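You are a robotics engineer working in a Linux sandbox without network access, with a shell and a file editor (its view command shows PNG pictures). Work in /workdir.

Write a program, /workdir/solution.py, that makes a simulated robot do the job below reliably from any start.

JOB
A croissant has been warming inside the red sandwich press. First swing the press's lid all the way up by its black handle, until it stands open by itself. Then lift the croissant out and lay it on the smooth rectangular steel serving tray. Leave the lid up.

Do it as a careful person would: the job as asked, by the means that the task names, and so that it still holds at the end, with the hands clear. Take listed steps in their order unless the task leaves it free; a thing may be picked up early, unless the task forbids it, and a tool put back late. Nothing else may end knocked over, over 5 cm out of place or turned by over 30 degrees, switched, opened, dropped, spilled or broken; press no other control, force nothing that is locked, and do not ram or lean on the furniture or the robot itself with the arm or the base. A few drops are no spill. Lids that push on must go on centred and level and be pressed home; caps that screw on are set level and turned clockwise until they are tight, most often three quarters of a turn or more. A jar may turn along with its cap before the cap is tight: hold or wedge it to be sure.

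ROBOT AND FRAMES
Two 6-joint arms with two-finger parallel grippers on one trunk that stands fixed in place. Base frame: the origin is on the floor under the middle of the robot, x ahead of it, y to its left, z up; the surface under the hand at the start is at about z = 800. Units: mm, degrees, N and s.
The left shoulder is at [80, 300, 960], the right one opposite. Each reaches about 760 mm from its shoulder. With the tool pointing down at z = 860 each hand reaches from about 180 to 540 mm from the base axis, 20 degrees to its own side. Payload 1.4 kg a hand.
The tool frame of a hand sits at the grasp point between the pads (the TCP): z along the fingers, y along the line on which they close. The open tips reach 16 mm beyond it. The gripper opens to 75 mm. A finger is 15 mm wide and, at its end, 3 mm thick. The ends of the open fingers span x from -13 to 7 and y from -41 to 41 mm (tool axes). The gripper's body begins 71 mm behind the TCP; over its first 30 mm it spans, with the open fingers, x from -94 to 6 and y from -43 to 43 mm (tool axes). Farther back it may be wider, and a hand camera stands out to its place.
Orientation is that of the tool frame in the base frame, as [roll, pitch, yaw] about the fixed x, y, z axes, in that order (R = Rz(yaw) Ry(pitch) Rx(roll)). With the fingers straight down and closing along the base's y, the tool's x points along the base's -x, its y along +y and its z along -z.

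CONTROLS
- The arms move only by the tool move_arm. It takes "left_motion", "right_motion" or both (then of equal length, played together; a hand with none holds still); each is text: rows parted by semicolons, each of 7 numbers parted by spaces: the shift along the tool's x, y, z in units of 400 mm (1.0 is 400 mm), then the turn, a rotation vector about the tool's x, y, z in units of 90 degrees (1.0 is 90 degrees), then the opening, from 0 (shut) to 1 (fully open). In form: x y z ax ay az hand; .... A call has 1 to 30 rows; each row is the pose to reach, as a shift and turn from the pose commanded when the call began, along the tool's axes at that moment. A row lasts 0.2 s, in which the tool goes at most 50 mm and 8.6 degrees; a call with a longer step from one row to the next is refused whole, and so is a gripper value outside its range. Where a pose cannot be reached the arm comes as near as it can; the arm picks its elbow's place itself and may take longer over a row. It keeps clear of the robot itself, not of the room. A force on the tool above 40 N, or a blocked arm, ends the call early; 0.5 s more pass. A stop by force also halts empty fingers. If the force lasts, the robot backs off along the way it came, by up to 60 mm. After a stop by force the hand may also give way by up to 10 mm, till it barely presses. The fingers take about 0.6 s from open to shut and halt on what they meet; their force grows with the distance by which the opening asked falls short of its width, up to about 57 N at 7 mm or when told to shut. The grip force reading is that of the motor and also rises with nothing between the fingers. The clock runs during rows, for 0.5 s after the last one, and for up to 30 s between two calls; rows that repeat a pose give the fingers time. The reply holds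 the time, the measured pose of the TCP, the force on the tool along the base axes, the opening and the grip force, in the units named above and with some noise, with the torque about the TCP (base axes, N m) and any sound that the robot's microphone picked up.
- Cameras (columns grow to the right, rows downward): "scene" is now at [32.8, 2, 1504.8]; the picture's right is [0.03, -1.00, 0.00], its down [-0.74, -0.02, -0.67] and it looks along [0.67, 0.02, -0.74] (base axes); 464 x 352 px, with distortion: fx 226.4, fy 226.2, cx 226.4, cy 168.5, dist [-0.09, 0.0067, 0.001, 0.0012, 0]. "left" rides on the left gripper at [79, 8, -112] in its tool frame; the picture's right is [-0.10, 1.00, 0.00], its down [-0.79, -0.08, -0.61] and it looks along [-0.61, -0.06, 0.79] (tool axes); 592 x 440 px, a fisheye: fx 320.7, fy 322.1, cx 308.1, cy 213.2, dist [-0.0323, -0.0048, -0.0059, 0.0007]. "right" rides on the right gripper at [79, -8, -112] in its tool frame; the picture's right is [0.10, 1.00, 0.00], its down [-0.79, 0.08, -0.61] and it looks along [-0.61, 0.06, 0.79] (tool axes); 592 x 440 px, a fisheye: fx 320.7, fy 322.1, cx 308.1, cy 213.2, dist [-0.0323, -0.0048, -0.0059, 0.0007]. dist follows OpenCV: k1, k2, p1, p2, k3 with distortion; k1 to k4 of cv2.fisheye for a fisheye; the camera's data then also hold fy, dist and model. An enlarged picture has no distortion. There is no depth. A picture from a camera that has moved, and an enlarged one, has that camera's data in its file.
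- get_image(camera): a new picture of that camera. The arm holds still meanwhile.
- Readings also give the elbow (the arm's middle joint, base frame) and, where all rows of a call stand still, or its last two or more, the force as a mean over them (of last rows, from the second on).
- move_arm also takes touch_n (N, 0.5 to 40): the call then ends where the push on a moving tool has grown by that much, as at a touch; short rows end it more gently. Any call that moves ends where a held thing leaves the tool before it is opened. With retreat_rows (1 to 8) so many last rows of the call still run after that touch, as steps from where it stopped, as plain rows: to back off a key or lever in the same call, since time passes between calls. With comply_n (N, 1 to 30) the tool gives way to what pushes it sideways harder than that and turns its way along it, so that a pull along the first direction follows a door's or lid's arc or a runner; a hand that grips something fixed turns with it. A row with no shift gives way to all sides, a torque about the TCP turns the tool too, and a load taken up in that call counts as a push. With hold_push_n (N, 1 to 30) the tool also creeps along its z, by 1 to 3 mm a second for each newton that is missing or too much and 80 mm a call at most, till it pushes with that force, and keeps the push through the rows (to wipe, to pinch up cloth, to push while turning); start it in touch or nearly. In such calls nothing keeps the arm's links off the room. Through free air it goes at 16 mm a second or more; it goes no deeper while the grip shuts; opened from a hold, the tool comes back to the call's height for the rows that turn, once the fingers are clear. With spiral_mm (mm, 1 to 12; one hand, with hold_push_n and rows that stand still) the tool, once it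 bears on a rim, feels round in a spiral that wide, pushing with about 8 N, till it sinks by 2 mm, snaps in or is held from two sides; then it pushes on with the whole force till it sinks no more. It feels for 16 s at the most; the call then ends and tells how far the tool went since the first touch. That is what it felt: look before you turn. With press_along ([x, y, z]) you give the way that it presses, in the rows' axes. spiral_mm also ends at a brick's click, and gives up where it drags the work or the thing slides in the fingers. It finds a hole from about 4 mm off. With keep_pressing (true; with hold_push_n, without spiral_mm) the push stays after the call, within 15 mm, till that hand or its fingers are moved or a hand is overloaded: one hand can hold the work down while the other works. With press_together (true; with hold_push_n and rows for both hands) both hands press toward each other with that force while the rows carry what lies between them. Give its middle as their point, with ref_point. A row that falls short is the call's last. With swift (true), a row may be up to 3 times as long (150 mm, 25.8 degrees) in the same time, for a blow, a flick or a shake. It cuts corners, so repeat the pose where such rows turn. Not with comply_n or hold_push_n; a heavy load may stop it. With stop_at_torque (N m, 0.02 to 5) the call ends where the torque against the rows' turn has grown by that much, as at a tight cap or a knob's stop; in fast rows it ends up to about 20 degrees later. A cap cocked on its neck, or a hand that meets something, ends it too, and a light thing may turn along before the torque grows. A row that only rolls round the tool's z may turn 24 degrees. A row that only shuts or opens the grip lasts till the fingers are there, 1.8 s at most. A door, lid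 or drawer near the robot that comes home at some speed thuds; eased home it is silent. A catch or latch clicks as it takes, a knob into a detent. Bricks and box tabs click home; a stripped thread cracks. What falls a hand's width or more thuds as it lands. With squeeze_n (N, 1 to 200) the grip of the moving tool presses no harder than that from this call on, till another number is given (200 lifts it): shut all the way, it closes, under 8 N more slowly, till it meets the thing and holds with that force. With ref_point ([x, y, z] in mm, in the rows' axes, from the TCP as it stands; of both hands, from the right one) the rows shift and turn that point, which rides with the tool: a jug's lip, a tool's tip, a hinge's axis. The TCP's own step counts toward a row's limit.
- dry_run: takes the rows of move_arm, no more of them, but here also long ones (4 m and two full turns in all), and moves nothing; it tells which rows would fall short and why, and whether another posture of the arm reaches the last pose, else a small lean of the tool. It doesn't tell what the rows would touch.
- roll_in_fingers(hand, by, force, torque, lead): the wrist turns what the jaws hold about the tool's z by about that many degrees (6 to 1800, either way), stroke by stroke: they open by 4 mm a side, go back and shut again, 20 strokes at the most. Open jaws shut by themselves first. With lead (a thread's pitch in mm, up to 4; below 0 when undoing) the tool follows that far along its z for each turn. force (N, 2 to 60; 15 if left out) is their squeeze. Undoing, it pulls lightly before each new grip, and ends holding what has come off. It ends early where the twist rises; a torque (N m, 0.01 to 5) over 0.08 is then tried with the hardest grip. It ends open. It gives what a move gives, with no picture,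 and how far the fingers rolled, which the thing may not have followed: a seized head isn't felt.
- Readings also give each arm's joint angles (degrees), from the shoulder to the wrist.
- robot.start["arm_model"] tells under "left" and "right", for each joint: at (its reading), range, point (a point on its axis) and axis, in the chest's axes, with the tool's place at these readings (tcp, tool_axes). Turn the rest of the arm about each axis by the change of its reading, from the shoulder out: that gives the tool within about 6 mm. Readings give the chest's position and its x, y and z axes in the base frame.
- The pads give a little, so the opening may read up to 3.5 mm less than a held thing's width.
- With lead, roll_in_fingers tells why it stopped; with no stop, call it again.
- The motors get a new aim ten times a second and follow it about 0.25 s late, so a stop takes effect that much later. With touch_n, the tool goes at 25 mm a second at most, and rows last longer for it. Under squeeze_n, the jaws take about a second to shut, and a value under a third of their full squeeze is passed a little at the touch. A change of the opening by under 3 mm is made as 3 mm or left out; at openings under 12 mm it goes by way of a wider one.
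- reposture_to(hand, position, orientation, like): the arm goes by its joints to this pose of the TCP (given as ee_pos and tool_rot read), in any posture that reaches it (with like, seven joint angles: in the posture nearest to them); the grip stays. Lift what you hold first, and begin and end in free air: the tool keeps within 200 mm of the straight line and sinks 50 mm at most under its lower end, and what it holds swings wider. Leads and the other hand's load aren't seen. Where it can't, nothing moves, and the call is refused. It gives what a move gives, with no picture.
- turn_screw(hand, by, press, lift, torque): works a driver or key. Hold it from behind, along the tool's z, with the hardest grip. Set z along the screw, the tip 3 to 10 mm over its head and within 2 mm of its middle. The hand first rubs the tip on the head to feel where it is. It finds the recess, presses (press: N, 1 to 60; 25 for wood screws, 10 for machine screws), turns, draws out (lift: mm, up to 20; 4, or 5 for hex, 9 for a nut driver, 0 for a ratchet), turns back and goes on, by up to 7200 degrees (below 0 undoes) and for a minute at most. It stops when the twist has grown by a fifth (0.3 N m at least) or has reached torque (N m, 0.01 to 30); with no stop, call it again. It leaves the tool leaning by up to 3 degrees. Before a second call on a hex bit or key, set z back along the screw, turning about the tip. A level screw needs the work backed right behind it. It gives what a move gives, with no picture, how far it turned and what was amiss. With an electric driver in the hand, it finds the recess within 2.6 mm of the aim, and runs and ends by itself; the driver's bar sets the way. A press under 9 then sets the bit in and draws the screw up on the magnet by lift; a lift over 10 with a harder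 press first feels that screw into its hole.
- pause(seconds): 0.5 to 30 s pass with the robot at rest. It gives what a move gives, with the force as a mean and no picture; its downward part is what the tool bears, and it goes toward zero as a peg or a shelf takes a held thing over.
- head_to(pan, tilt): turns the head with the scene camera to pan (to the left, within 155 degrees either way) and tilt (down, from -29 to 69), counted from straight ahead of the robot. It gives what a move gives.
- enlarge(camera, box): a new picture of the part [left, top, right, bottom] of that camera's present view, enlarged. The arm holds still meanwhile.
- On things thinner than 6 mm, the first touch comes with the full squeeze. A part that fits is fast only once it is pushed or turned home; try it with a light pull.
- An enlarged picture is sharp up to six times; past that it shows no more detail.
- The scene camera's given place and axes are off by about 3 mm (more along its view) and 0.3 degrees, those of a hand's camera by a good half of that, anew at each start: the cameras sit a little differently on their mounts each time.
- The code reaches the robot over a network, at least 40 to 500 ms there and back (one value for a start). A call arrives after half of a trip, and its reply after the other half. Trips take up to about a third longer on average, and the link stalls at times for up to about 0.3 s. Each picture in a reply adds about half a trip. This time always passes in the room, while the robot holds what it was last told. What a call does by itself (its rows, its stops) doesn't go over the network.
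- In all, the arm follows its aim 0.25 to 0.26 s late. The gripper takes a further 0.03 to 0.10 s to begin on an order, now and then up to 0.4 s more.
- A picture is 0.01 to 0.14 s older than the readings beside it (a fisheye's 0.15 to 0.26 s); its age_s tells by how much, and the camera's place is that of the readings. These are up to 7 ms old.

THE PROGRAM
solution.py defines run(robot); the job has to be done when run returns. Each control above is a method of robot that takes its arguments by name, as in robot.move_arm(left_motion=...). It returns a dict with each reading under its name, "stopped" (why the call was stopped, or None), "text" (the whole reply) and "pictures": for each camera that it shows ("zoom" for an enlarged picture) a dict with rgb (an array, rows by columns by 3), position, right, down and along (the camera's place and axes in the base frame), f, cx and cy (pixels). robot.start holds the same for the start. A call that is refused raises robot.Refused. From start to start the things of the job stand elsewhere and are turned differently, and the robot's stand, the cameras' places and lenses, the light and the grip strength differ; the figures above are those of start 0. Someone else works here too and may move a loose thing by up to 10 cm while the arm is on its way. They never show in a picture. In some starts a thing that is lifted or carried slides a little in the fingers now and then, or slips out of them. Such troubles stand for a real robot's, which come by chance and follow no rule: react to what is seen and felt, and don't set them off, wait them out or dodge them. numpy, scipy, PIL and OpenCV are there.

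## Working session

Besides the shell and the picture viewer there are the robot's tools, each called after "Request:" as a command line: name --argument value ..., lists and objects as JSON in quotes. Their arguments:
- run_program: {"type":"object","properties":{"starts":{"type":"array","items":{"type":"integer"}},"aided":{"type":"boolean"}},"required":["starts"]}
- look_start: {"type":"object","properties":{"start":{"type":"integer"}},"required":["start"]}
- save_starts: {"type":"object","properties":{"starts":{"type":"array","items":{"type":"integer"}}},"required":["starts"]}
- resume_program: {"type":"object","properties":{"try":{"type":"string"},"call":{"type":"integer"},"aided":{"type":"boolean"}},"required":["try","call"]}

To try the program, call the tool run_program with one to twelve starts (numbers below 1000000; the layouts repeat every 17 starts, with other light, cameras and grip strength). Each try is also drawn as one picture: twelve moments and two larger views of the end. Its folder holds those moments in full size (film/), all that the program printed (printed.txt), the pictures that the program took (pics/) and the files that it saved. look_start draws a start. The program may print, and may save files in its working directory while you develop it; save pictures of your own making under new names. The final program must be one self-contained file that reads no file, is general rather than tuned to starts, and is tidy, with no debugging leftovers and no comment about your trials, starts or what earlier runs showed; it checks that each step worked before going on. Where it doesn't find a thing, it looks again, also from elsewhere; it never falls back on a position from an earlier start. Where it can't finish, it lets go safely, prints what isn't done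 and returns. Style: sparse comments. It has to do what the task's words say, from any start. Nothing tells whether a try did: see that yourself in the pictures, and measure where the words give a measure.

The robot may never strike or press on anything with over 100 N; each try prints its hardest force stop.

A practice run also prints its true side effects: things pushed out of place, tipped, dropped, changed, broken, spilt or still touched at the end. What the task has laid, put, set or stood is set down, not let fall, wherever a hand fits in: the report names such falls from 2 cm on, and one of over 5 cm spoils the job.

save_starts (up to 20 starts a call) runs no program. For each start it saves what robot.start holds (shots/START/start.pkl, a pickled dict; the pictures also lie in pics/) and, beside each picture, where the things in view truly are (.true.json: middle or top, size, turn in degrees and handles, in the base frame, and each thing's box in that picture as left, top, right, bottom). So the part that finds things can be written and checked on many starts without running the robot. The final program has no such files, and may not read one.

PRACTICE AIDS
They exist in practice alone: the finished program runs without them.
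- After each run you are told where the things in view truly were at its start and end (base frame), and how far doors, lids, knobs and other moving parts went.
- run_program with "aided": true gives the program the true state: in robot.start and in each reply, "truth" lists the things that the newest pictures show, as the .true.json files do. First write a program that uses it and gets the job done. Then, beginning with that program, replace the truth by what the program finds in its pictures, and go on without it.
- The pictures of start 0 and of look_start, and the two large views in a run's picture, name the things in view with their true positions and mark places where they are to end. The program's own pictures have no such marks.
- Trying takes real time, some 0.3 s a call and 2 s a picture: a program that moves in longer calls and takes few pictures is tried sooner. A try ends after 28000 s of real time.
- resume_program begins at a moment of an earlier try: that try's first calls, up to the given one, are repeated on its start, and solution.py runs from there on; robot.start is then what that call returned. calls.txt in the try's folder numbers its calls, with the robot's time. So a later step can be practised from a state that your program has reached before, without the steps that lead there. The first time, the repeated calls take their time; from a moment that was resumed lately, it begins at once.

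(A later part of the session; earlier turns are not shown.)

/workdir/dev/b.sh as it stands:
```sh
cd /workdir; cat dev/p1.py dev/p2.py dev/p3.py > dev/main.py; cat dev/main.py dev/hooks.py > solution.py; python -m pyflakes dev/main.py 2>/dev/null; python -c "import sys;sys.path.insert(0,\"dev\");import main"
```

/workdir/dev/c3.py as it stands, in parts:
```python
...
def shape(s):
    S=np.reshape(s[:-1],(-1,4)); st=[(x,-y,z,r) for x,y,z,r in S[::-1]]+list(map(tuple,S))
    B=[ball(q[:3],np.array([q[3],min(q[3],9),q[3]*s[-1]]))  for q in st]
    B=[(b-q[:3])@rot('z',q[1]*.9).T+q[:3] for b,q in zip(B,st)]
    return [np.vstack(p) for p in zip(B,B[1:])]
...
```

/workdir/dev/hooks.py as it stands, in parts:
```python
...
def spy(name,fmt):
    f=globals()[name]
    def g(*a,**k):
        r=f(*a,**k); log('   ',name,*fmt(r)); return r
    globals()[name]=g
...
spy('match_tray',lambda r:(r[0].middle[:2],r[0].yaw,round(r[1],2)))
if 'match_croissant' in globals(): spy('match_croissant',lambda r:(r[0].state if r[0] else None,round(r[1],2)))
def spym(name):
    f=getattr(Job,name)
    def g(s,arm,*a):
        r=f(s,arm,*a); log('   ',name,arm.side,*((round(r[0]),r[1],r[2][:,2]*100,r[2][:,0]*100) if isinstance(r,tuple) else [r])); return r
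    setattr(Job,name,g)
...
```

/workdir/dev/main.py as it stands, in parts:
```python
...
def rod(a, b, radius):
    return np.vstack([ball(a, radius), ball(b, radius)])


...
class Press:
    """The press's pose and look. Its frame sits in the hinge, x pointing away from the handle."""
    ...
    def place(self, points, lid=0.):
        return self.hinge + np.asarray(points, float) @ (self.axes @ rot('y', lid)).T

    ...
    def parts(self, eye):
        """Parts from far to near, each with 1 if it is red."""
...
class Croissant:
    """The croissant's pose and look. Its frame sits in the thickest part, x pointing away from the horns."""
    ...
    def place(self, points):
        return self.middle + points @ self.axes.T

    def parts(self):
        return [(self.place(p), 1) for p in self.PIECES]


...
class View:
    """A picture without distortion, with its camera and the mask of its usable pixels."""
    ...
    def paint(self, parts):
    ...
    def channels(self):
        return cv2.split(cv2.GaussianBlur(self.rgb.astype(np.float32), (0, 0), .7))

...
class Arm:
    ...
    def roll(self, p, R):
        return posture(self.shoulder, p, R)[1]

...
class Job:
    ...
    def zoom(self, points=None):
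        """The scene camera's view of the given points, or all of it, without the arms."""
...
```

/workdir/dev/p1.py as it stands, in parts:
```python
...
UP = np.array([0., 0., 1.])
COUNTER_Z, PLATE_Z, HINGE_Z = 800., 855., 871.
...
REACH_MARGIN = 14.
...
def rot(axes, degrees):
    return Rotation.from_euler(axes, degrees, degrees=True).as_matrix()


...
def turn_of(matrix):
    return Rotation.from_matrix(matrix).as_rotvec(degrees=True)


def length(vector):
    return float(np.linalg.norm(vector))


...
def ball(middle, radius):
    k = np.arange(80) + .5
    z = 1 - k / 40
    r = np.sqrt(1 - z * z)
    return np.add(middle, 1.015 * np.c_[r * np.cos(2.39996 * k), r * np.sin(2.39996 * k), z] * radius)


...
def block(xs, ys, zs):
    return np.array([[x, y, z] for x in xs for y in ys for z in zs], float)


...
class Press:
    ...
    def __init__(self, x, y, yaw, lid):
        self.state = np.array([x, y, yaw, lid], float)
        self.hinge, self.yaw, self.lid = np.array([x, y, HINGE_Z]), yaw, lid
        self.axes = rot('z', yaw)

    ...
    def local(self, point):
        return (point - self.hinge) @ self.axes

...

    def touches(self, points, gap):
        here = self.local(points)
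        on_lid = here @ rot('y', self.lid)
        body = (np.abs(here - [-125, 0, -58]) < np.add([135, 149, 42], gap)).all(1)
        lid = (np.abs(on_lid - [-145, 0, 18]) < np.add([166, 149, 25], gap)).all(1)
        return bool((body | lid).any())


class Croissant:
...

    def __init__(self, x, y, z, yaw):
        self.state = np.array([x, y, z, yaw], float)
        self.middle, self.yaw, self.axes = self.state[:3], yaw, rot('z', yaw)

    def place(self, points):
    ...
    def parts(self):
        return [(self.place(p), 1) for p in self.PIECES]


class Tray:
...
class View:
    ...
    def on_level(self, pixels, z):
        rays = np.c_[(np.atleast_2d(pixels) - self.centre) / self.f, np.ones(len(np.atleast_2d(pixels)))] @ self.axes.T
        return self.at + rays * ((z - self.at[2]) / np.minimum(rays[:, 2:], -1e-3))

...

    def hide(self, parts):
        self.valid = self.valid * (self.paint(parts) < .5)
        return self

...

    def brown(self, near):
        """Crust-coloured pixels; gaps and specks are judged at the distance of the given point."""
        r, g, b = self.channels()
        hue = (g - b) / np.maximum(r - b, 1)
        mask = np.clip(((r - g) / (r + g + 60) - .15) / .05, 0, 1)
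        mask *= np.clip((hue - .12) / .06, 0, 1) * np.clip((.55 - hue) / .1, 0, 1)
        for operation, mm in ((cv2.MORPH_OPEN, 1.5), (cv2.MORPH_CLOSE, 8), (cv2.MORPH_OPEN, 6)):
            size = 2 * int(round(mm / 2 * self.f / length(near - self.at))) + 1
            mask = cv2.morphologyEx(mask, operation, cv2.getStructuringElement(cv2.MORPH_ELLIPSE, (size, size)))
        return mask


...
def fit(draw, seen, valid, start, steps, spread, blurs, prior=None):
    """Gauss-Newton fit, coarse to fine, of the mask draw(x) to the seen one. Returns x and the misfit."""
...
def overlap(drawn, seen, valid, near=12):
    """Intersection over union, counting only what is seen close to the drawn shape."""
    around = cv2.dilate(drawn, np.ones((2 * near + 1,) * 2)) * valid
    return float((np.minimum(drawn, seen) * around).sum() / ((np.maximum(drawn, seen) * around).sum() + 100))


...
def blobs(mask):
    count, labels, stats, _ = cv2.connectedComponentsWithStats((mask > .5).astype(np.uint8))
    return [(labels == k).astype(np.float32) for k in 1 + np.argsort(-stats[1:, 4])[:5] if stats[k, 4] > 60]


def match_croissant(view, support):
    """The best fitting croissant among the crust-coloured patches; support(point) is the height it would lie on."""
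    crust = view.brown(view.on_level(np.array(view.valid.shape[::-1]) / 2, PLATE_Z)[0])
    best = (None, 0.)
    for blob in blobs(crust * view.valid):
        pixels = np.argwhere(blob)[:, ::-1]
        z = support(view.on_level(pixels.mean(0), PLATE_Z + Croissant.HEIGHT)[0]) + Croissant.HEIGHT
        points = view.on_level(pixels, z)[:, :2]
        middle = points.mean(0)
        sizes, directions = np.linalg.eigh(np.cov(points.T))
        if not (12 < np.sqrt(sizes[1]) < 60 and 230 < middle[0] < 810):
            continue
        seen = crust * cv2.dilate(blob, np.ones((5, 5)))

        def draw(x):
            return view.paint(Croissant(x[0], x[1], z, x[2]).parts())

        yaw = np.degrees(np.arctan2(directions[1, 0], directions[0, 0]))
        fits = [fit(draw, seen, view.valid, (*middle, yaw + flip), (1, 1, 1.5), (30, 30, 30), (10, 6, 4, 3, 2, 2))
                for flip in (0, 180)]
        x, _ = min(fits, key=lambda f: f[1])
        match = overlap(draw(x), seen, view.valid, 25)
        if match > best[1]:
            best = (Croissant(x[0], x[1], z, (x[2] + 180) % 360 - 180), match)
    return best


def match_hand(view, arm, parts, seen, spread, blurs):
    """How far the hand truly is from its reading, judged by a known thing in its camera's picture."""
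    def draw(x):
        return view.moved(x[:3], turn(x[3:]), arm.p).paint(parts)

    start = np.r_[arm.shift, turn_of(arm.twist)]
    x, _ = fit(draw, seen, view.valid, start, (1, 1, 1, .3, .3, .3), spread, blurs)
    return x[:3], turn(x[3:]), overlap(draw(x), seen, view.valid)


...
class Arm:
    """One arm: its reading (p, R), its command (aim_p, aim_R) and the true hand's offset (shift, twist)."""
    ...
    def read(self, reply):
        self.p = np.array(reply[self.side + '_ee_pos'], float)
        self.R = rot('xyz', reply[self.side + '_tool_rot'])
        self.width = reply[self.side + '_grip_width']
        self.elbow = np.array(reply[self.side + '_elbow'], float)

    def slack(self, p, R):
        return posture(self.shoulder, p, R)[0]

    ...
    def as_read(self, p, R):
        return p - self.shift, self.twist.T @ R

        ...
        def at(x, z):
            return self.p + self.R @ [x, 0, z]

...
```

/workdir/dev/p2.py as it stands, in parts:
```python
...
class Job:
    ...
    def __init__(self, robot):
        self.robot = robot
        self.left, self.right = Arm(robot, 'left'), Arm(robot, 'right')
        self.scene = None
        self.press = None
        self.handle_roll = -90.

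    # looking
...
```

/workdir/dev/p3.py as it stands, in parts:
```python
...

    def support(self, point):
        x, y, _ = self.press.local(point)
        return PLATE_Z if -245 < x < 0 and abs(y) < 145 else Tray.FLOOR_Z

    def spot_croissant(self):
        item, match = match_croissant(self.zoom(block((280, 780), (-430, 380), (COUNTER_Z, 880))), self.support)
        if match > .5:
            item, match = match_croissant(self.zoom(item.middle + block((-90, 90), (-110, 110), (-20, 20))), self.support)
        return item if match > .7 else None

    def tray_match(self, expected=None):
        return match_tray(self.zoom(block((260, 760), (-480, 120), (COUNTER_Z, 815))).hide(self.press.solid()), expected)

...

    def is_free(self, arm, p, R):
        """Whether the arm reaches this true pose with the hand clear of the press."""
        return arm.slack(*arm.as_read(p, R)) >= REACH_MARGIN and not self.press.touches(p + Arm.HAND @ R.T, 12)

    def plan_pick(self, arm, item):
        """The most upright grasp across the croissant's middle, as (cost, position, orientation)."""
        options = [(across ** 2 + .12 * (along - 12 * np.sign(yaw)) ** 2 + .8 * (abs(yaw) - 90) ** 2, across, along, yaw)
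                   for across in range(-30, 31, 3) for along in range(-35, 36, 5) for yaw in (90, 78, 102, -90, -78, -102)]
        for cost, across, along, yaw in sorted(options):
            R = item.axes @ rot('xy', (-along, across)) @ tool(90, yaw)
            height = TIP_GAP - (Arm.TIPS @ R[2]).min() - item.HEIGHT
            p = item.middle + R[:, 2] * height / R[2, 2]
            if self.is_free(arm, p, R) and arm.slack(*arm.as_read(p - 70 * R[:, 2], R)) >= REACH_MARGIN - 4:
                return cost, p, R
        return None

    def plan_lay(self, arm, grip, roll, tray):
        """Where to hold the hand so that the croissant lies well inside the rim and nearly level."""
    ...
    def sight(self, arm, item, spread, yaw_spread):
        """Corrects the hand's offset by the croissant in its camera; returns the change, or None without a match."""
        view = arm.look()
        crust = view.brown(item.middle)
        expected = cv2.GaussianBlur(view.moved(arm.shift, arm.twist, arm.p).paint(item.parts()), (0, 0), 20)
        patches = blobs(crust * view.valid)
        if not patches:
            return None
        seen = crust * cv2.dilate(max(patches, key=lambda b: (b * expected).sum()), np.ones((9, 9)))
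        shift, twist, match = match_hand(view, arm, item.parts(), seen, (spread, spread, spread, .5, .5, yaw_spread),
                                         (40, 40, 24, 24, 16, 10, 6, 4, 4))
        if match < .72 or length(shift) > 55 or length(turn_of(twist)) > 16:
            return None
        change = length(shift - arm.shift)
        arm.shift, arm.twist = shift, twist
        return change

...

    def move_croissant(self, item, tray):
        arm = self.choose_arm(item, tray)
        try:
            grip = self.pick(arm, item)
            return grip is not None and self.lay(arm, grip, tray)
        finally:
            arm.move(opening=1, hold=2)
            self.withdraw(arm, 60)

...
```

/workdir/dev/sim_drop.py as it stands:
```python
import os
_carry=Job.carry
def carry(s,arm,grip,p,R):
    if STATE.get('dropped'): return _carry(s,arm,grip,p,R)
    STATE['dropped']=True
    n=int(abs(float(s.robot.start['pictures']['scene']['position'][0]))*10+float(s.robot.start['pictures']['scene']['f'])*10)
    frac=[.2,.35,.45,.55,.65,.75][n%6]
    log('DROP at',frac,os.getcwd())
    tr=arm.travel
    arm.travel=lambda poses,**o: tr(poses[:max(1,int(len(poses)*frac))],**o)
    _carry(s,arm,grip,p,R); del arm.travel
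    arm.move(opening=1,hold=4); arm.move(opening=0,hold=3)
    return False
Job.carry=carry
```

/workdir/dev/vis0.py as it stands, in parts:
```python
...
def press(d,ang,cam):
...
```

View /workdir/dev/m0.png

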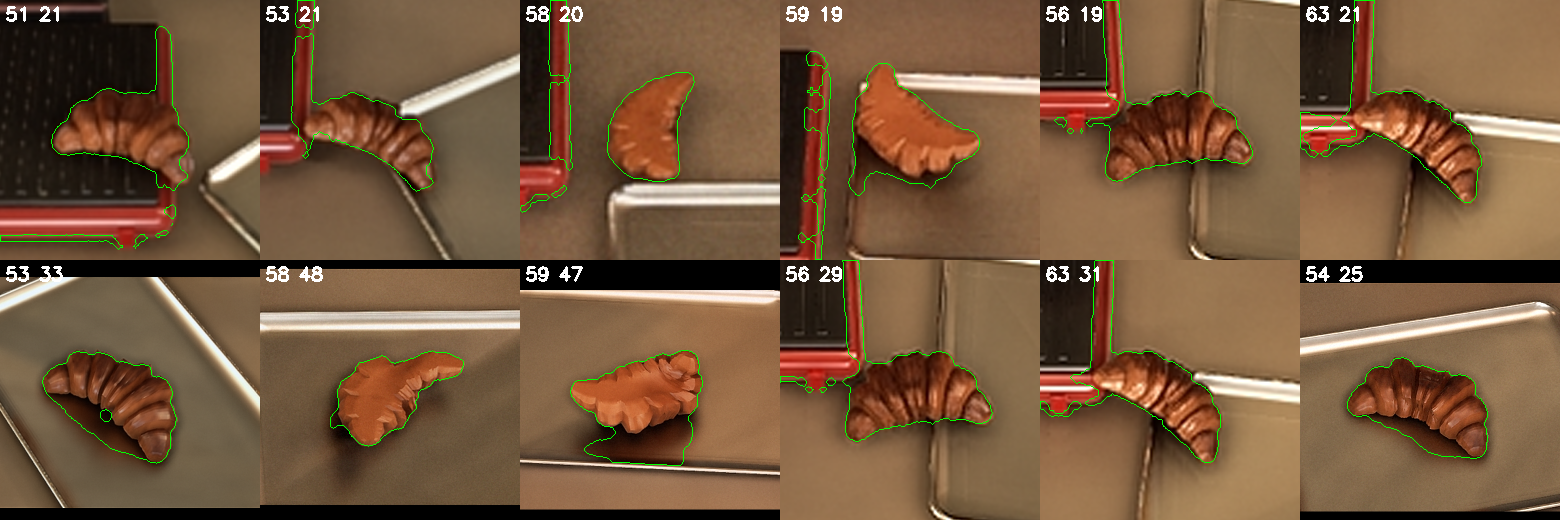

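```bash
cd /workdir && cat > dev/hue.py <<'E'
import pickle,glob,cv2,numpy as np,sys,re
sys.path.insert(0,'dev'); from main import *
for d in sorted(glob.glob('runs/01[127]_*')):
    R=pickle.load(open(d+'/rec.pkl','rb'))
    i=[i for i,r in enumerate(R) if 'spot_croissant' in r[0]][0]
    tag,r,h=R[i]; v=View(r['pictures']['zoom']); P=Press(*h['press'])
    red=cv2.erode(v.paint(P.parts(v.at)),np.ones((3,3)))>.5
    c=P.place([[-160,0,2]])[0]
    cro=cv2.erode(v.paint(Croissant(*c,0).parts()),np.ones((9,9)))>.5
    r_,g,b=v.channels(); hue=(g-b)/np.maximum(r_-b,1); sat=(r_-g)/(r_+g+60)
    red&=sat>.17; cro&=sat>.17
    q=lambda m:' '.join('%.2f'%x for x in np.percentile(hue[m],[5,25,50,75,95]))
    j=[i for i,r in enumerate(R) if 'sight' in r[0]][0]
    w=View(R[j][1]['pictures']['left']); r2,g2,b2=w.channels(); h2=(g2-b2)/np.maximum(r2-b2,1); s2=(r2-g2)/(r2+g2+60)
    hist=np.histogram(h2[s2>.2],np.arange(0,.5,.05))[0]//100
    print(d[-12:],'red',q(red),'| cro',q(cro),'| hand',hist)
E
python dev/hue.py
```

```text
/011_start34 red 0.08 0.10 0.11 0.14 0.17 | cro 0.25 0.28 0.31 0.33 0.34 | hand [ 0  5  2  4 20 43 36  3  0]
/011_start35 red 0.10 0.11 0.12 0.13 0.18 | cro 0.23 0.27 0.31 0.33 0.34 | hand [ 0  4  4  7 35 52 36  1  0]
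/011_start36 red 0.09 0.11 0.12 0.13 0.17 | cro 0.25 0.28 0.31 0.32 0.33 | hand [ 0 13  7  3 11 39 39  2  0]
/011_start37 red 0.10 0.11 0.11 0.13 0.15 | cro 0.28 0.30 0.34 0.35 0.37 | hand [ 0  3  8  4 16 43 19  0  0]
/011_start38 red 0.06 0.09 0.11 0.13 0.16 | cro 0.27 0.29 0.32 0.34 0.35 | hand [ 0 14 10  3  7 33 51  0  0]
/011_start40 red 0.10 0.12 0.13 0.15 0.20 | cro 0.24 0.27 0.30 0.32 0.34 | hand [ 0  3  8  6 23 45 31  0  0]
/011_start41 red 0.10 0.11 0.12 0.14 0.17 | cro 0.27 0.30 0.33 0.34 0.36 | hand [ 0 10 11  4 10 39 37  0  0]
/011_start43 red 0.07 0.09 0.11 0.12 0.16 | cro 0.23 0.26 0.29 0.31 0.32 | hand [ 0  8  3  5 39 55 18  0  0]
/011_start45 red 0.09 0.10 0.11 0.12 0.14 | cro 0.24 0.26 0.30 0.32 0.33 | hand [ 0  2 13 17 41 43 19  0  0]
/011_start46 red 0.03 0.09 0.11 0.13 0.20 | cro 0.27 0.28 0.30 0.33 0.35 | hand [ 1 15  8  5 29 78 30  0  0]
/011_start47 red 0.10 0.11 0.12 0.14 0.18 | cro 0.25 0.29 0.32 0.34 0.35 | hand [ 0  8 21  7 22 61 44  0  0]
/011_start48 red 0.05 0.08 0.10 0.12 0.18 | cro 0.25 0.28 0.31 0.33 0.35 | hand [ 0  4  3  3 21 43 38  0  0]
012_start100 red 0.10 0.11 0.12 0.14 0.16 | cro 0.22 0.26 0.29 0.31 0.33 | hand [ 2  4  5 17 34 45 11  0  0]
012_start101 red 0.10 0.11 0.12 0.14 0.21 | cro 0.25 0.27 0.30 0.31 0.32 | hand [ 0  5 15  8 25 54 38  0  0]
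012_start102 red 0.09 0.11 0.13 0.15 0.21 | cro 0.25 0.27 0.31 0.33 0.35 | hand [ 0  8  4  1 25 62 27  0  0]
012_start103 red 0.09 0.10 0.11 0.13 0.17 | cro 0.23 0.25 0.29 0.31 0.32 | hand [ 1  6  3  9 38 50 20  0  0]
012_start104 red 0.09 0.11 0.12 0.14 0.20 | cro 0.26 0.29 0.31 0.33 0.35 | hand [ 0 11 21  7 40 84 51  0  0]
012_start105 red 0.07 0.08 0.10 0.11 0.15 | cro 0.23 0.25 0.28 0.30 0.31 | hand [ 0 17 10  8 38 53  6  0  0]
012_start106 red 0.08 0.10 0.12 0.14 0.18 | cro 0.27 0.29 0.33 0.35 0.38 | hand [ 0  8  9  1  9 29 36  4  0]
012_start107 red 0.10 0.12 0.13 0.14 0.17 | cro 0.23 0.28 0.31 0.33 0.35 | hand [ 0  1 11 11 30 55 17  0  0]
012_start108 red 0.10 0.12 0.12 0.15 0.20 | cro 0.25 0.28 0.32 0.34 0.37 | hand [ 0  3 11  6 24 47 17  0  0]
012_start109 red 0.04 0.07 0.10 0.12 0.14 | cro 0.26 0.28 0.31 0.34 0.35 | hand [ 4  6  0  0  8 45 23  2  0]
012_start110 red 0.10 0.11 0.13 0.16 0.23 | cro 0.26 0.28 0.31 0.34 0.36 | hand [ 0 13 14  4 20 67 39  0  0]
012_start111 red 0.10 0.11 0.12 0.14 0.18 | cro 0.27 0.30 0.33 0.35 0.37 | hand [ 0  5  4  4 18 58 40  2  0]
/017_start51 red 0.09 0.10 0.11 0.12 0.16 | cro 0.25 0.28 0.32 0.33 0.34 | hand [ 0  5  1  3 14 33 24  2  0]
/017_start52 red 0.10 0.11 0.12 0.13 0.19 | cro 0.23 0.26 0.31 0.33 0.34 | hand [ 0  0  3 13 31 34 21  0  0]
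/017_start53 red -0.00 0.06 0.09 0.11 0.16 | cro 0.25 0.27 0.31 0.33 0.34 | hand [ 0 11  4  2 15 55 37  0  0]
/017_start54 red 0.08 0.09 0.10 0.12 0.14 | cro 0.22 0.25 0.29 0.31 0.32 | hand [ 0  4  3  6 33 47 17  0  0]
/017_start56 red 0.10 0.11 0.12 0.13 0.19 | cro 0.26 0.28 0.31 0.33 0.34 | hand [ 1 11  8  4 17 51 32  0  0]
/017_start58 red 0.09 0.10 0.11 0.12 0.16 | cro 0.24 0.27 0.30 0.32 0.33 | hand [ 0  4 13  5 20 38 27  0  0]
/017_start59 red 0.09 0.10 0.11 0.13 0.16 | cro 0.23 0.26 0.29 0.30 0.31 | hand [ 0  3 16  9 35 64 15  0  0]
/017_start63 red 0.10 0.11 0.13 0.14 0.17 | cro 0.25 0.28 0.32 0.34 0.36 | hand [ 0  5  1  5 36 48 21  0  0]
```

```bash
cd /workdir && python - <<'E'
s=open('dev/p1.py').read()
s=s.replace("mask *= np.clip((hue - .12) / .06, 0, 1)","mask *= np.clip((hue - .15) / .06, 0, 1)")
s=s.replace('''    def __init__(self, x, y, z, yaw):
        self.state = np.array([x, y, z, yaw], float)
        self.middle, self.yaw, self.axes = self.state[:3], yaw, rot('z', yaw)
''','''    def __init__(self, x, y, z, yaw, upright=True):
        self.state = np.array([x, y, z, yaw], float)
        self.middle, self.axes, self.upright = self.state[:3], rot('z', yaw), upright
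''')
s=s.replace('''        return [(self.place(p), 1) for p in self.PIECES]
''','''        return [(self.place(p if self.upright else p * [1, 1, -1] + 3 * UP), 1) for p in self.PIECES]
''')
s=s.replace('''    def hide(self, parts):
        self.valid = self.valid * (self.paint(parts) < .5)
''','''    def hide(self, parts, border=0):
        self.valid = self.valid * (cv2.dilate(self.paint(parts), np.ones((2 * border + 1,) * 2)) < .5)
''')
a=s.index("def match_croissant"); b=s.index("def match_hand")
s=s[:a]+'''def match_croissant(view, press):
    """The best fitting croissant among the crust-coloured patches, and how well it fits."""
    near = view.on_level(np.array(view.valid.shape[::-1]) / 2, PLATE_Z)[0]
    view.hide(press.parts(view.at), round(3 * view.f / length(near - view.at)))
    crust = view.brown(near)
    best = (None, 0.)
    for blob in blobs(crust * view.valid):
        pixels = np.argwhere(blob)[:, ::-1]
        z = press.support(view.on_level(pixels.mean(0), PLATE_Z + Croissant.HEIGHT)[0]) + Croissant.HEIGHT
        points = view.on_level(pixels, z)[:, :2]
        middle = points.mean(0)
        sizes, directions = np.linalg.eigh(np.cov(points.T))
        if not (12 < np.sqrt(sizes[1]) < 60 and sizes[0] > 36 and 230 < middle[0] < 810):
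            continue
        seen = crust * cv2.dilate(blob, np.ones((5, 5)))
        yaw = np.degrees(np.arctan2(directions[1, 0], directions[0, 0]))
        for upright, flip in ((True, 0), (True, 180), (False, 0), (False, 180)):
            def draw(x):
                return view.paint(Croissant(x[0], x[1], z, x[2], upright).parts())

            x, _ = fit(draw, seen, view.valid, (*middle, yaw + flip), (1, 1, 1.5), (30, 30, 30), (10, 6, 4, 3, 2, 2))
            match = overlap(draw(x), seen, view.valid, 25) - (0 if upright else .03)
            if match > best[1]:
                best = (Croissant(x[0], x[1], z, (x[2] + 180) % 360 - 180, upright), match)
    return best


'''+s[b:]
s=s.replace('''    def touches(self, points, gap):
''','''    def support(self, point):
        """The height of the surface under a point."""
        x, y, _ = self.local(point)
        return PLATE_Z if -245 < x < 0 and abs(y) < 145 else Tray.FLOOR_Z

    def touches(self, points, gap):
''')
open('dev/p1.py','w').write(s)
s=open('dev/p3.py').read()
a=s.index("    def support"); b=s.index("    def tray_match")
s=s[:a]+'''    def spot_croissant(self):
        item, match = match_croissant(self.zoom(block((260, 780), (-480, 400), (COUNTER_Z, 880))), self.press)
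        if match > .4:
            item, match = match_croissant(self.zoom(item.middle + block((-90, 90), (-110, 110), (-20, 20))), self.press)
        return item if match > .55 else None

'''+s[b:]
open('dev/p3.py','w').write(s)
E
sh dev/b.sh
cat > dev/t5.py <<'E'
import pickle,glob,cv2,numpy as np,sys,time
sys.path.insert(0,'/workdir/dev'); from main import *
from multiprocessing import Pool
cv2.setNumThreads(1)
def one(d):
    R=pickle.load(open(d+'/rec.pkl','rb')); out=[]
    for i,(tag,r,h) in enumerate(R):
        if 'spot_croissant' not in tag or len(out)>=6: continue
        v=View(r['pictures']['zoom']); T=[t for t in r['truth'] if 'croissant' in t['name']]
        if not T: continue
        t=time.time(); it,m=match_croissant(v,Press(*h['press']))
        e=(it.middle-T[0]['centre']) if it else np.zeros(3)
        out.append('%.2f%s(%d,%d,%d)'%(m,'' if it is None or it.upright else 'F',*e))
    return d[-11:]+' '+' '.join(out)+' %.1fs'%(time.time()-t)
with Pool(4) as p:
    for l in p.map(one,sorted(sum([glob.glob('/workdir/runs/'+a+'_*') for a in sys.argv[1:]],[]))): print(l)
E
nproc; python dev/t5.py 011 017
```

```text
2
011_start34 0.88(-2,3,-1) 0.95(-3,2,-1) 0.78(-4,1,1) 0.88(-10,2,1) 0.2s
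011_start35 0.89(4,0,0) 0.95(4,-1,0) 0.81(3,-1,1) 0.84(-1,0,1) 0.2s
011_start36 0.88(4,3,-1) 0.95(4,2,-1) 0.82(0,1,1) 0.82(-6,4,1) 0.2s
011_start37 0.84(2,-2,0) 0.91(2,-1,0) 0.71(3,-3,1) 0.85(-4,-2,1) 0.2s
011_start38 0.88(5,0,-1) 0.95(4,-1,-1) 0.73(3,0,1) 0.85(0,0,1) 0.2s
011_start40 0.87(3,2,0) 0.93(3,1,0) 0.83(-1,3,1) 0.83F(-21,6,1) 0.2s
011_start41 0.88(3,-3,-1) 0.95(3,-4,-1) 0.77(3,-5,1) 0.89(0,-4,1) 0.2s
011_start43 0.89(7,5,0) 0.95(6,4,0) 0.81(8,6,2) 0.90(2,5,2) 0.2s
011_start45 0.87(0,3,0) 0.95(0,2,0) 0.77(-1,4,1) 0.86(-8,5,1) 0.2s
011_start46 0.89(-2,0,-1) 0.95(-3,0,-1) 0.71(0,6,1) 0.82(-4,5,1) 0.2s
011_start47 0.89(2,3,-1) 0.95(1,1,-1) 0.83(0,1,1) 0.85(-7,2,1) 0.2s
011_start48 0.84(0,0,0) 0.93(0,0,0) 0.73(0,1,1) 0.84(-8,2,1) 0.2s
017_start51 0.88(5,0,-1) 0.96(4,-1,-1) 0.74(4,3,0) 0.77(4,9,0) 0.76(6,-1,1) 0.88(0,-1,1) 0.2s
017_start52 0.87(-3,1,0) 0.95(-2,1,0) 0.75(-5,3,1) 0.86(-13,3,1) 0.2s
017_start53 0.86(3,8,0) 0.92(2,7,0) 0.68(12,14,-10) 0.78(9,10,-10) 0.69(1,8,1) 0.83(-7,12,1) 0.2s
017_start54 0.88(-3,4,0) 0.95(-3,4,0) 0.77(-5,5,2) 0.86(-13,5,2) 0.2s
017_start56 0.89(3,-1,-1) 0.95(3,-2,-1) 0.84(4,-2,-3) 0.85(4,-2,-3) 0.86(5,-3,-3) 0.84(4,-2,-3) 0.2s
017_start58 0.87(1,0,-1) 0.95(1,0,-1) 0.70F(-2,3,2) 0.77F(-3,1,2) 0.67(10,0,-2) 0.72F(0,3,-2) 0.1s
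017_start59 0.87(1,3,0) 0.95(1,3,0) 0.73F(-7,7,-2) 0.71(-11,11,-2) 0.68F(-12,5,-3) 0.70(-13,-1,-3) 0.1s
017_start63 0.88(0,2,-1) 0.93(1,2,-1) 0.72(9,5,-13) 0.73(9,5,-13) 0.72(9,4,-13) 0.72(10,5,-13) 0.1s
```

```bash
cd /workdir && python - <<'E'
s=open('dev/p1.py').read()
s=s.replace('''    def __init__(self, x, y, z, yaw, upright=True):
        self.state = np.array([x, y, z, yaw], float)
        self.middle, self.axes, self.upright = self.state[:3], rot('z', yaw), upright
''','''    def __init__(self, x, y, z, yaw):
        self.middle, self.axes = np.array([x, y, z], float), rot('z', yaw)
''')
s=s.replace("self.place(p if self.upright else p * [1, 1, -1] + 3 * UP)","self.place(p)")
a=s.index("        yaw = np.degrees(np.arctan2(directions[1, 0]"); b=s.index("    return best\n\n\ndef match_hand")
s=s[:a]+'''
        def draw(x):
            return view.paint(Croissant(x[0], x[1], z, x[2]).parts())

        yaw = np.degrees(np.arctan2(directions[1, 0], directions[0, 0]))
        fits = [fit(draw, seen, view.valid, (*middle, yaw + flip), (1, 1, 1.5), (30, 30, 30), (10, 6, 4, 3, 2, 2))
                for flip in (0, 180)]
        x, _ = min(fits, key=lambda f: f[1])
        match = overlap(draw(x), seen, view.valid, 25)
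        if match > best[1]:
            best = (Croissant(x[0], x[1], z, x[2]), match)
'''+s[b:]
open('dev/p1.py','w').write(s)
s=open('dev/hooks.py').read()
s=s.replace("(r[0].state if r[0] else None,round(r[1],2))","(np.r_[r[0].middle,turn_of(r[0].axes)[2]] if r[0] else None,round(r[1],2))")
open('dev/hooks.py','w').write(s)
s=open('dev/p3.py').read()
s=s.replace("if match < .72 or length(shift) > 55","if match < .65 or length(shift) > 55")
open('dev/p3.py','w').write(s)
E
sed -i "s/'' if it is None or it.upright else 'F'/''/" dev/t5.py; sh dev/b.sh; python dev/t5.py 017
cat > dev/t6.py <<'E'
# score of the best non-croissant patch, with the croissant hidden
import pickle,glob,cv2,numpy as np,sys
sys.path.insert(0,'/workdir/dev'); from main import *
o=[]
for d in sorted(glob.glob('/workdir/runs/01[17]_*')):
    for tag,r,h in pickle.load(open(d+'/rec.pkl','rb')):
        if 'zoom' not in r['pictures'] or h['press'] is None or not ('spot_croissant' in tag or 'spot_tray' in tag): continue
        T=[t for t in r['truth'] if 'croissant' in t['name']]
        v=View(r['pictures']['zoom'])
        if T: v.hide([(ball(T[0]['centre'],90),1)])
        it,m=match_croissant(v,Press(*h['press'])); o.append((round(m,2),d[-8:],it and it.middle.round()))
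print(sorted(o,key=lambda x:-x[0])[:6])
E
python dev/t6.py
```

```text
017_start51 0.88(5,0,-1) 0.96(4,-1,-1) 0.74(4,3,0) 0.77(4,9,0) 0.76(6,-1,1) 0.88(0,-1,1) 0.1s
017_start52 0.87(-3,1,0) 0.95(-2,1,0) 0.75(-5,3,1) 0.86(-13,3,1) 0.1s
017_start53 0.86(3,8,0) 0.92(2,7,0) 0.68(12,14,-10) 0.78(9,10,-10) 0.69(1,8,1) 0.83(-7,12,1) 0.1s
017_start54 0.88(-3,4,0) 0.95(-3,4,0) 0.77(-5,5,2) 0.86(-13,5,2) 0.1s
017_start56 0.89(3,-1,-1) 0.95(3,-2,-1) 0.84(4,-2,-3) 0.85(4,-2,-3) 0.86(5,-3,-3) 0.84(4,-2,-3) 0.1s
017_start58 0.87(1,0,-1) 0.95(1,0,-1) 0.70(8,2,2) 0.76(4,0,2) 0.67(10,0,-2) 0.68(5,0,-2) 0.1s
017_start59 0.87(1,3,0) 0.95(1,3,0) 0.66(2,11,-2) 0.71(-11,11,-2) 0.67(-3,3,-3) 0.70(-8,3,-3) 0.1s
017_start63 0.88(0,2,-1) 0.93(1,2,-1) 0.72(9,5,-13) 0.73(9,5,-13) 0.72(9,4,-13) 0.72(10,5,-13) 0.0s
[(0.12, '_start43', array([ 628., -439.,  821.])), (0.11, '_start43', array([ 626., -442.,  821.])), (0.0, '_start34', None), (0.0, '_start34', None), (0.0, '_start34', None), (0.0, '_start34', None)]
```

```bash
cd /workdir && sed -i 's/if match > .4:/if match > .35:/; s/return item if match > .55 else None/return item if match > .5 else None/' dev/p3.py && sh dev/b.sh && cat > dev/t7.py <<'E'
import pickle,glob,numpy as np,sys,time
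sys.path.insert(0,'/workdir/dev'); from main import *
class Rb: start=pickle.load(open(glob.glob('/workdir/shots/*/start.pkl')[0],'rb'))
J=Job(Rb)
for hx,hy in ((733,140),(733,190),(683,90)):
    J.press=Press(hx,hy,0,100); print('press',hx,hy)
    for dx in (-40,0,40,80):
        row=[]
        for dy in (80,40,0,-40,-80):
            for yaw in (0,):
                it=Croissant(hx-160+dx,hy+dy,873,yaw)
                a=[J.plan_pick(arm,it) for arm in (J.left,J.right)]
                row.append('%5s/%5s'%tuple('-' if x is None else round(x[0]) for x in a))
        print(dx,*row)
J.press=Press(733,140,0,100); it=Croissant(573,140,873,0)
_,p,R=J.plan_pick(J.left,it); grip=((it.middle-p)@R,R.T@it.axes)
for x in (350,450,550,650):
    row=[]
    for y in (-100,-200,-300):
        for yaw in (0,90):
            t=time.time(); o=J.plan_lay(J.left,grip,J.left.roll(p,R),Tray((x,y),yaw)); row.append('%5s'%('-' if o is None else round(o[0])))
    print(x,*row,'%.1fs'%(time.time()-t))
E
python dev/t7.py
cat > dev/t8.py <<'E'
import pickle,glob,cv2,numpy as np,sys
sys.path.insert(0,'/workdir/dev'); from main import *
for d in sorted(glob.glob('/workdir/runs/011_*')):
    R=pickle.load(open(d+'/rec.pkl','rb'))
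    tag,r,h=[x for x in R if 'spot_tray' in x[0]][0]
    T=[t for t in r['truth'] if 'bottle' in t['name']][0]
    v=View(r['pictures']['zoom']); r_,g,b=v.channels()
    hue=(g-b)/np.maximum(r_-b,1); sat=(r_-b)/(r_+40)
    m=v.paint([(rod(np.add(T['centre'],[0,0,-70]),np.add(T['centre'],[0,0,30]),22),1)])>.5
    far=v.paint([(rod(np.add(T['centre'],[0,0,-120]),np.add(T['centre'],[0,0,120]),60),1)])<.5
    far&=hue>.55
    print(d[-8:],T['centre'],np.percentile(hue[m],[5,50,95]).round(2),np.percentile(sat[m],[5,50,95]).round(2),np.percentile(sat[far],[50,99,99.9]).round(2))
print(T)
E
python dev/t8.py
```

```text
press 733 140
-40     9/    -     9/ 1109     8/  755     8/  215     8/  163
0    81/    -    44/ 1079    44/  755    44/  503    56/  323
40   225/    -   225/    -   225/    -   207/  908   245/  730
80   557/    -   557/    -   557/    -   576/    -   615/    -
press 733 190
-40     9/    -     9/    -     9/ 1280     8/  821     8/  323
0    81/    -    81/    -    44/ 1079    44/  755    44/  503
40   225/    -   225/    -   225/    -   225/    -   207/ 1054
80   557/    -   557/    -   557/    -   557/    -   576/    -
press 683 90
-40     0/  589     0/  346     0/  248     8/  123   116/  116
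0     1/  956     1/  589     1/  188     8/  144   132/  132
40    36/  883    29/  503    29/  323    44/  260    72/  215
80   145/    -   152/ 1054   152/  755   183/  595   207/  264
350    12    28    44   130   486   880 0.2s
450   104   273   155   415  1568  1584 0.2s
550   973   814  1162  1099     -     - 0.1s
650     -  1894     -     -     -     - 0.1s
_start34 [470.0, -420.0, 920.0] [0.56 0.64 0.68] [0.57 0.67 0.69] [0.3  0.36 0.37]
_start35 [470.0, -370.0, 920.0] [0.59 0.67 0.7 ] [0.51 0.66 0.7 ] [0.34 0.36 0.37]
_start36 [520.0, -370.0, 920.0] [0.55 0.61 0.64] [0.61 0.68 0.7 ] [0.34 0.37 0.38]
_start37 [520.0, -370.0, 920.0] [0.68 0.8  0.91] [0.4  0.6  0.66] [0.29 0.38 0.46]
_start38 [520.0, -370.0, 920.0] [0.62 0.67 0.78] [0.55 0.66 0.68] [0.3  0.33 0.33]
_start40 [470.0, -370.0, 920.0] [0.58 0.67 0.75] [0.49 0.66 0.7 ] [0.15 0.31 0.38]
_start41 [520.0, -420.0, 920.0] [0.59 0.65 0.71] [0.59 0.68 0.69] [0.32 0.36 0.39]
_start43 [470.0, -370.0, 920.0] [0.61 0.64 0.73] [0.51 0.66 0.69] [0.31 0.33 0.34]
_start45 [520.0, -420.0, 920.0] [0.54 0.61 0.67] [0.58 0.68 0.71] [0.34 0.35 0.36]
_start46 [470.0, -370.0, 920.0] [0.65 0.7  0.84] [0.4  0.63 0.66] [0.27 0.35 0.37]
_start47 [470.0, -370.0, 920.0] [0.61 0.63 0.71] [0.6  0.69 0.7 ] [0.33 0.37 0.37]
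_start48 [470.0, -370.0, 920.0] [0.61 0.72 0.78] [0.46 0.63 0.67] [0.24 0.33 0.38]
{'name': 'syrup bottle', 'centre': [470.0, -370.0, 920.0], 'size': [66.0, 66.0, 240.0], 'yaw': -180.0, 'tilt': 0, 'foot_top_z': [800.0, 1040.0]}
```

```bash
cd /workdir && python - <<'E'
s=open('dev/p1.py').read()
s=s.replace('''    def brown(self, near):
''','''    def yellow(self):
        r, g, b = self.channels()
        return ((g - b > .52 * (r - b)) & (r - b > .48 * (r + 40))).astype(np.float32)

    def brown(self, near):
''')
s=s.replace('''def match_hand(view''','''def bottles(view):
    """Where tall yellow things stand on the counter, from how their outlines stretch away from the camera."""
    feet = []
    for blob in blobs(view.yellow() * view.valid):
        rays = (view.on_level(np.argwhere(blob)[:, ::-1], COUNTER_Z) - view.at)[:, :2]
        near, far = np.percentile(np.linalg.norm(rays, axis=1), [1, 99])
        if far - near > 90:
            feet.append(view.at[:2] + (near + 28) * rays.mean(0) / length(rays.mean(0)))
    return feet


def match_hand(view''')
open('dev/p1.py','w').write(s)
s=open('dev/p2.py').read()
s=s.replace("        self.press = None\n","        self.press = None\n        self.bottles = []\n")
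open('dev/p2.py','w').write(s)
s=open('dev/p3.py').read()
s=s.replace('''    def is_free(self, arm, p, R):
        """Whether the arm reaches this true pose with the hand clear of the press."""
        return arm.slack(*arm.as_read(p, R)) >= REACH_MARGIN and not self.press.touches(p + Arm.HAND @ R.T, 12)
''','''    def is_free(self, arm, p, R, reach=REACH_MARGIN):
        """Whether the arm reaches this true pose with the hand clear of the press and of bottles."""
        hand = p + Arm.HAND @ R.T
        return (arm.slack(*arm.as_read(p, R)) >= reach and not self.press.touches(hand, 12)
                and all(np.linalg.norm(hand[:, :2] - foot, axis=1).min() > 70 for foot in self.bottles))
''')
s=s.replace("and arm.slack(*arm.as_read(p - 70 * R[:, 2], R)) >= REACH_MARGIN - 4:","and self.is_free(arm, p - 70 * R[:, 2], R, REACH_MARGIN - 4):")
s=s.replace('''    def move_croissant(self, item, tray):
''','''    def move_croissant(self, item, tray):
        self.bottles = bottles(self.zoom(block((280, 740), (-600, 0), (COUNTER_Z, 900))))
''')
open('dev/p3.py','w').write(s)
s=open('dev/hooks.py').read()
s=s.replace("def spym(name)","spy('bottles',lambda r:r)\ndef spym(name)")
open('dev/hooks.py','w').write(s)
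E
sh dev/b.sh; sed -i 's/frac=\[.2,.35,.45,.55,.65,.75\]/frac=[.8,.4,.45,.55,.65,.72]/' dev/sim_drop.py; cat dev/sim_drop.py >> solution.py
```

```text
(no output)
```

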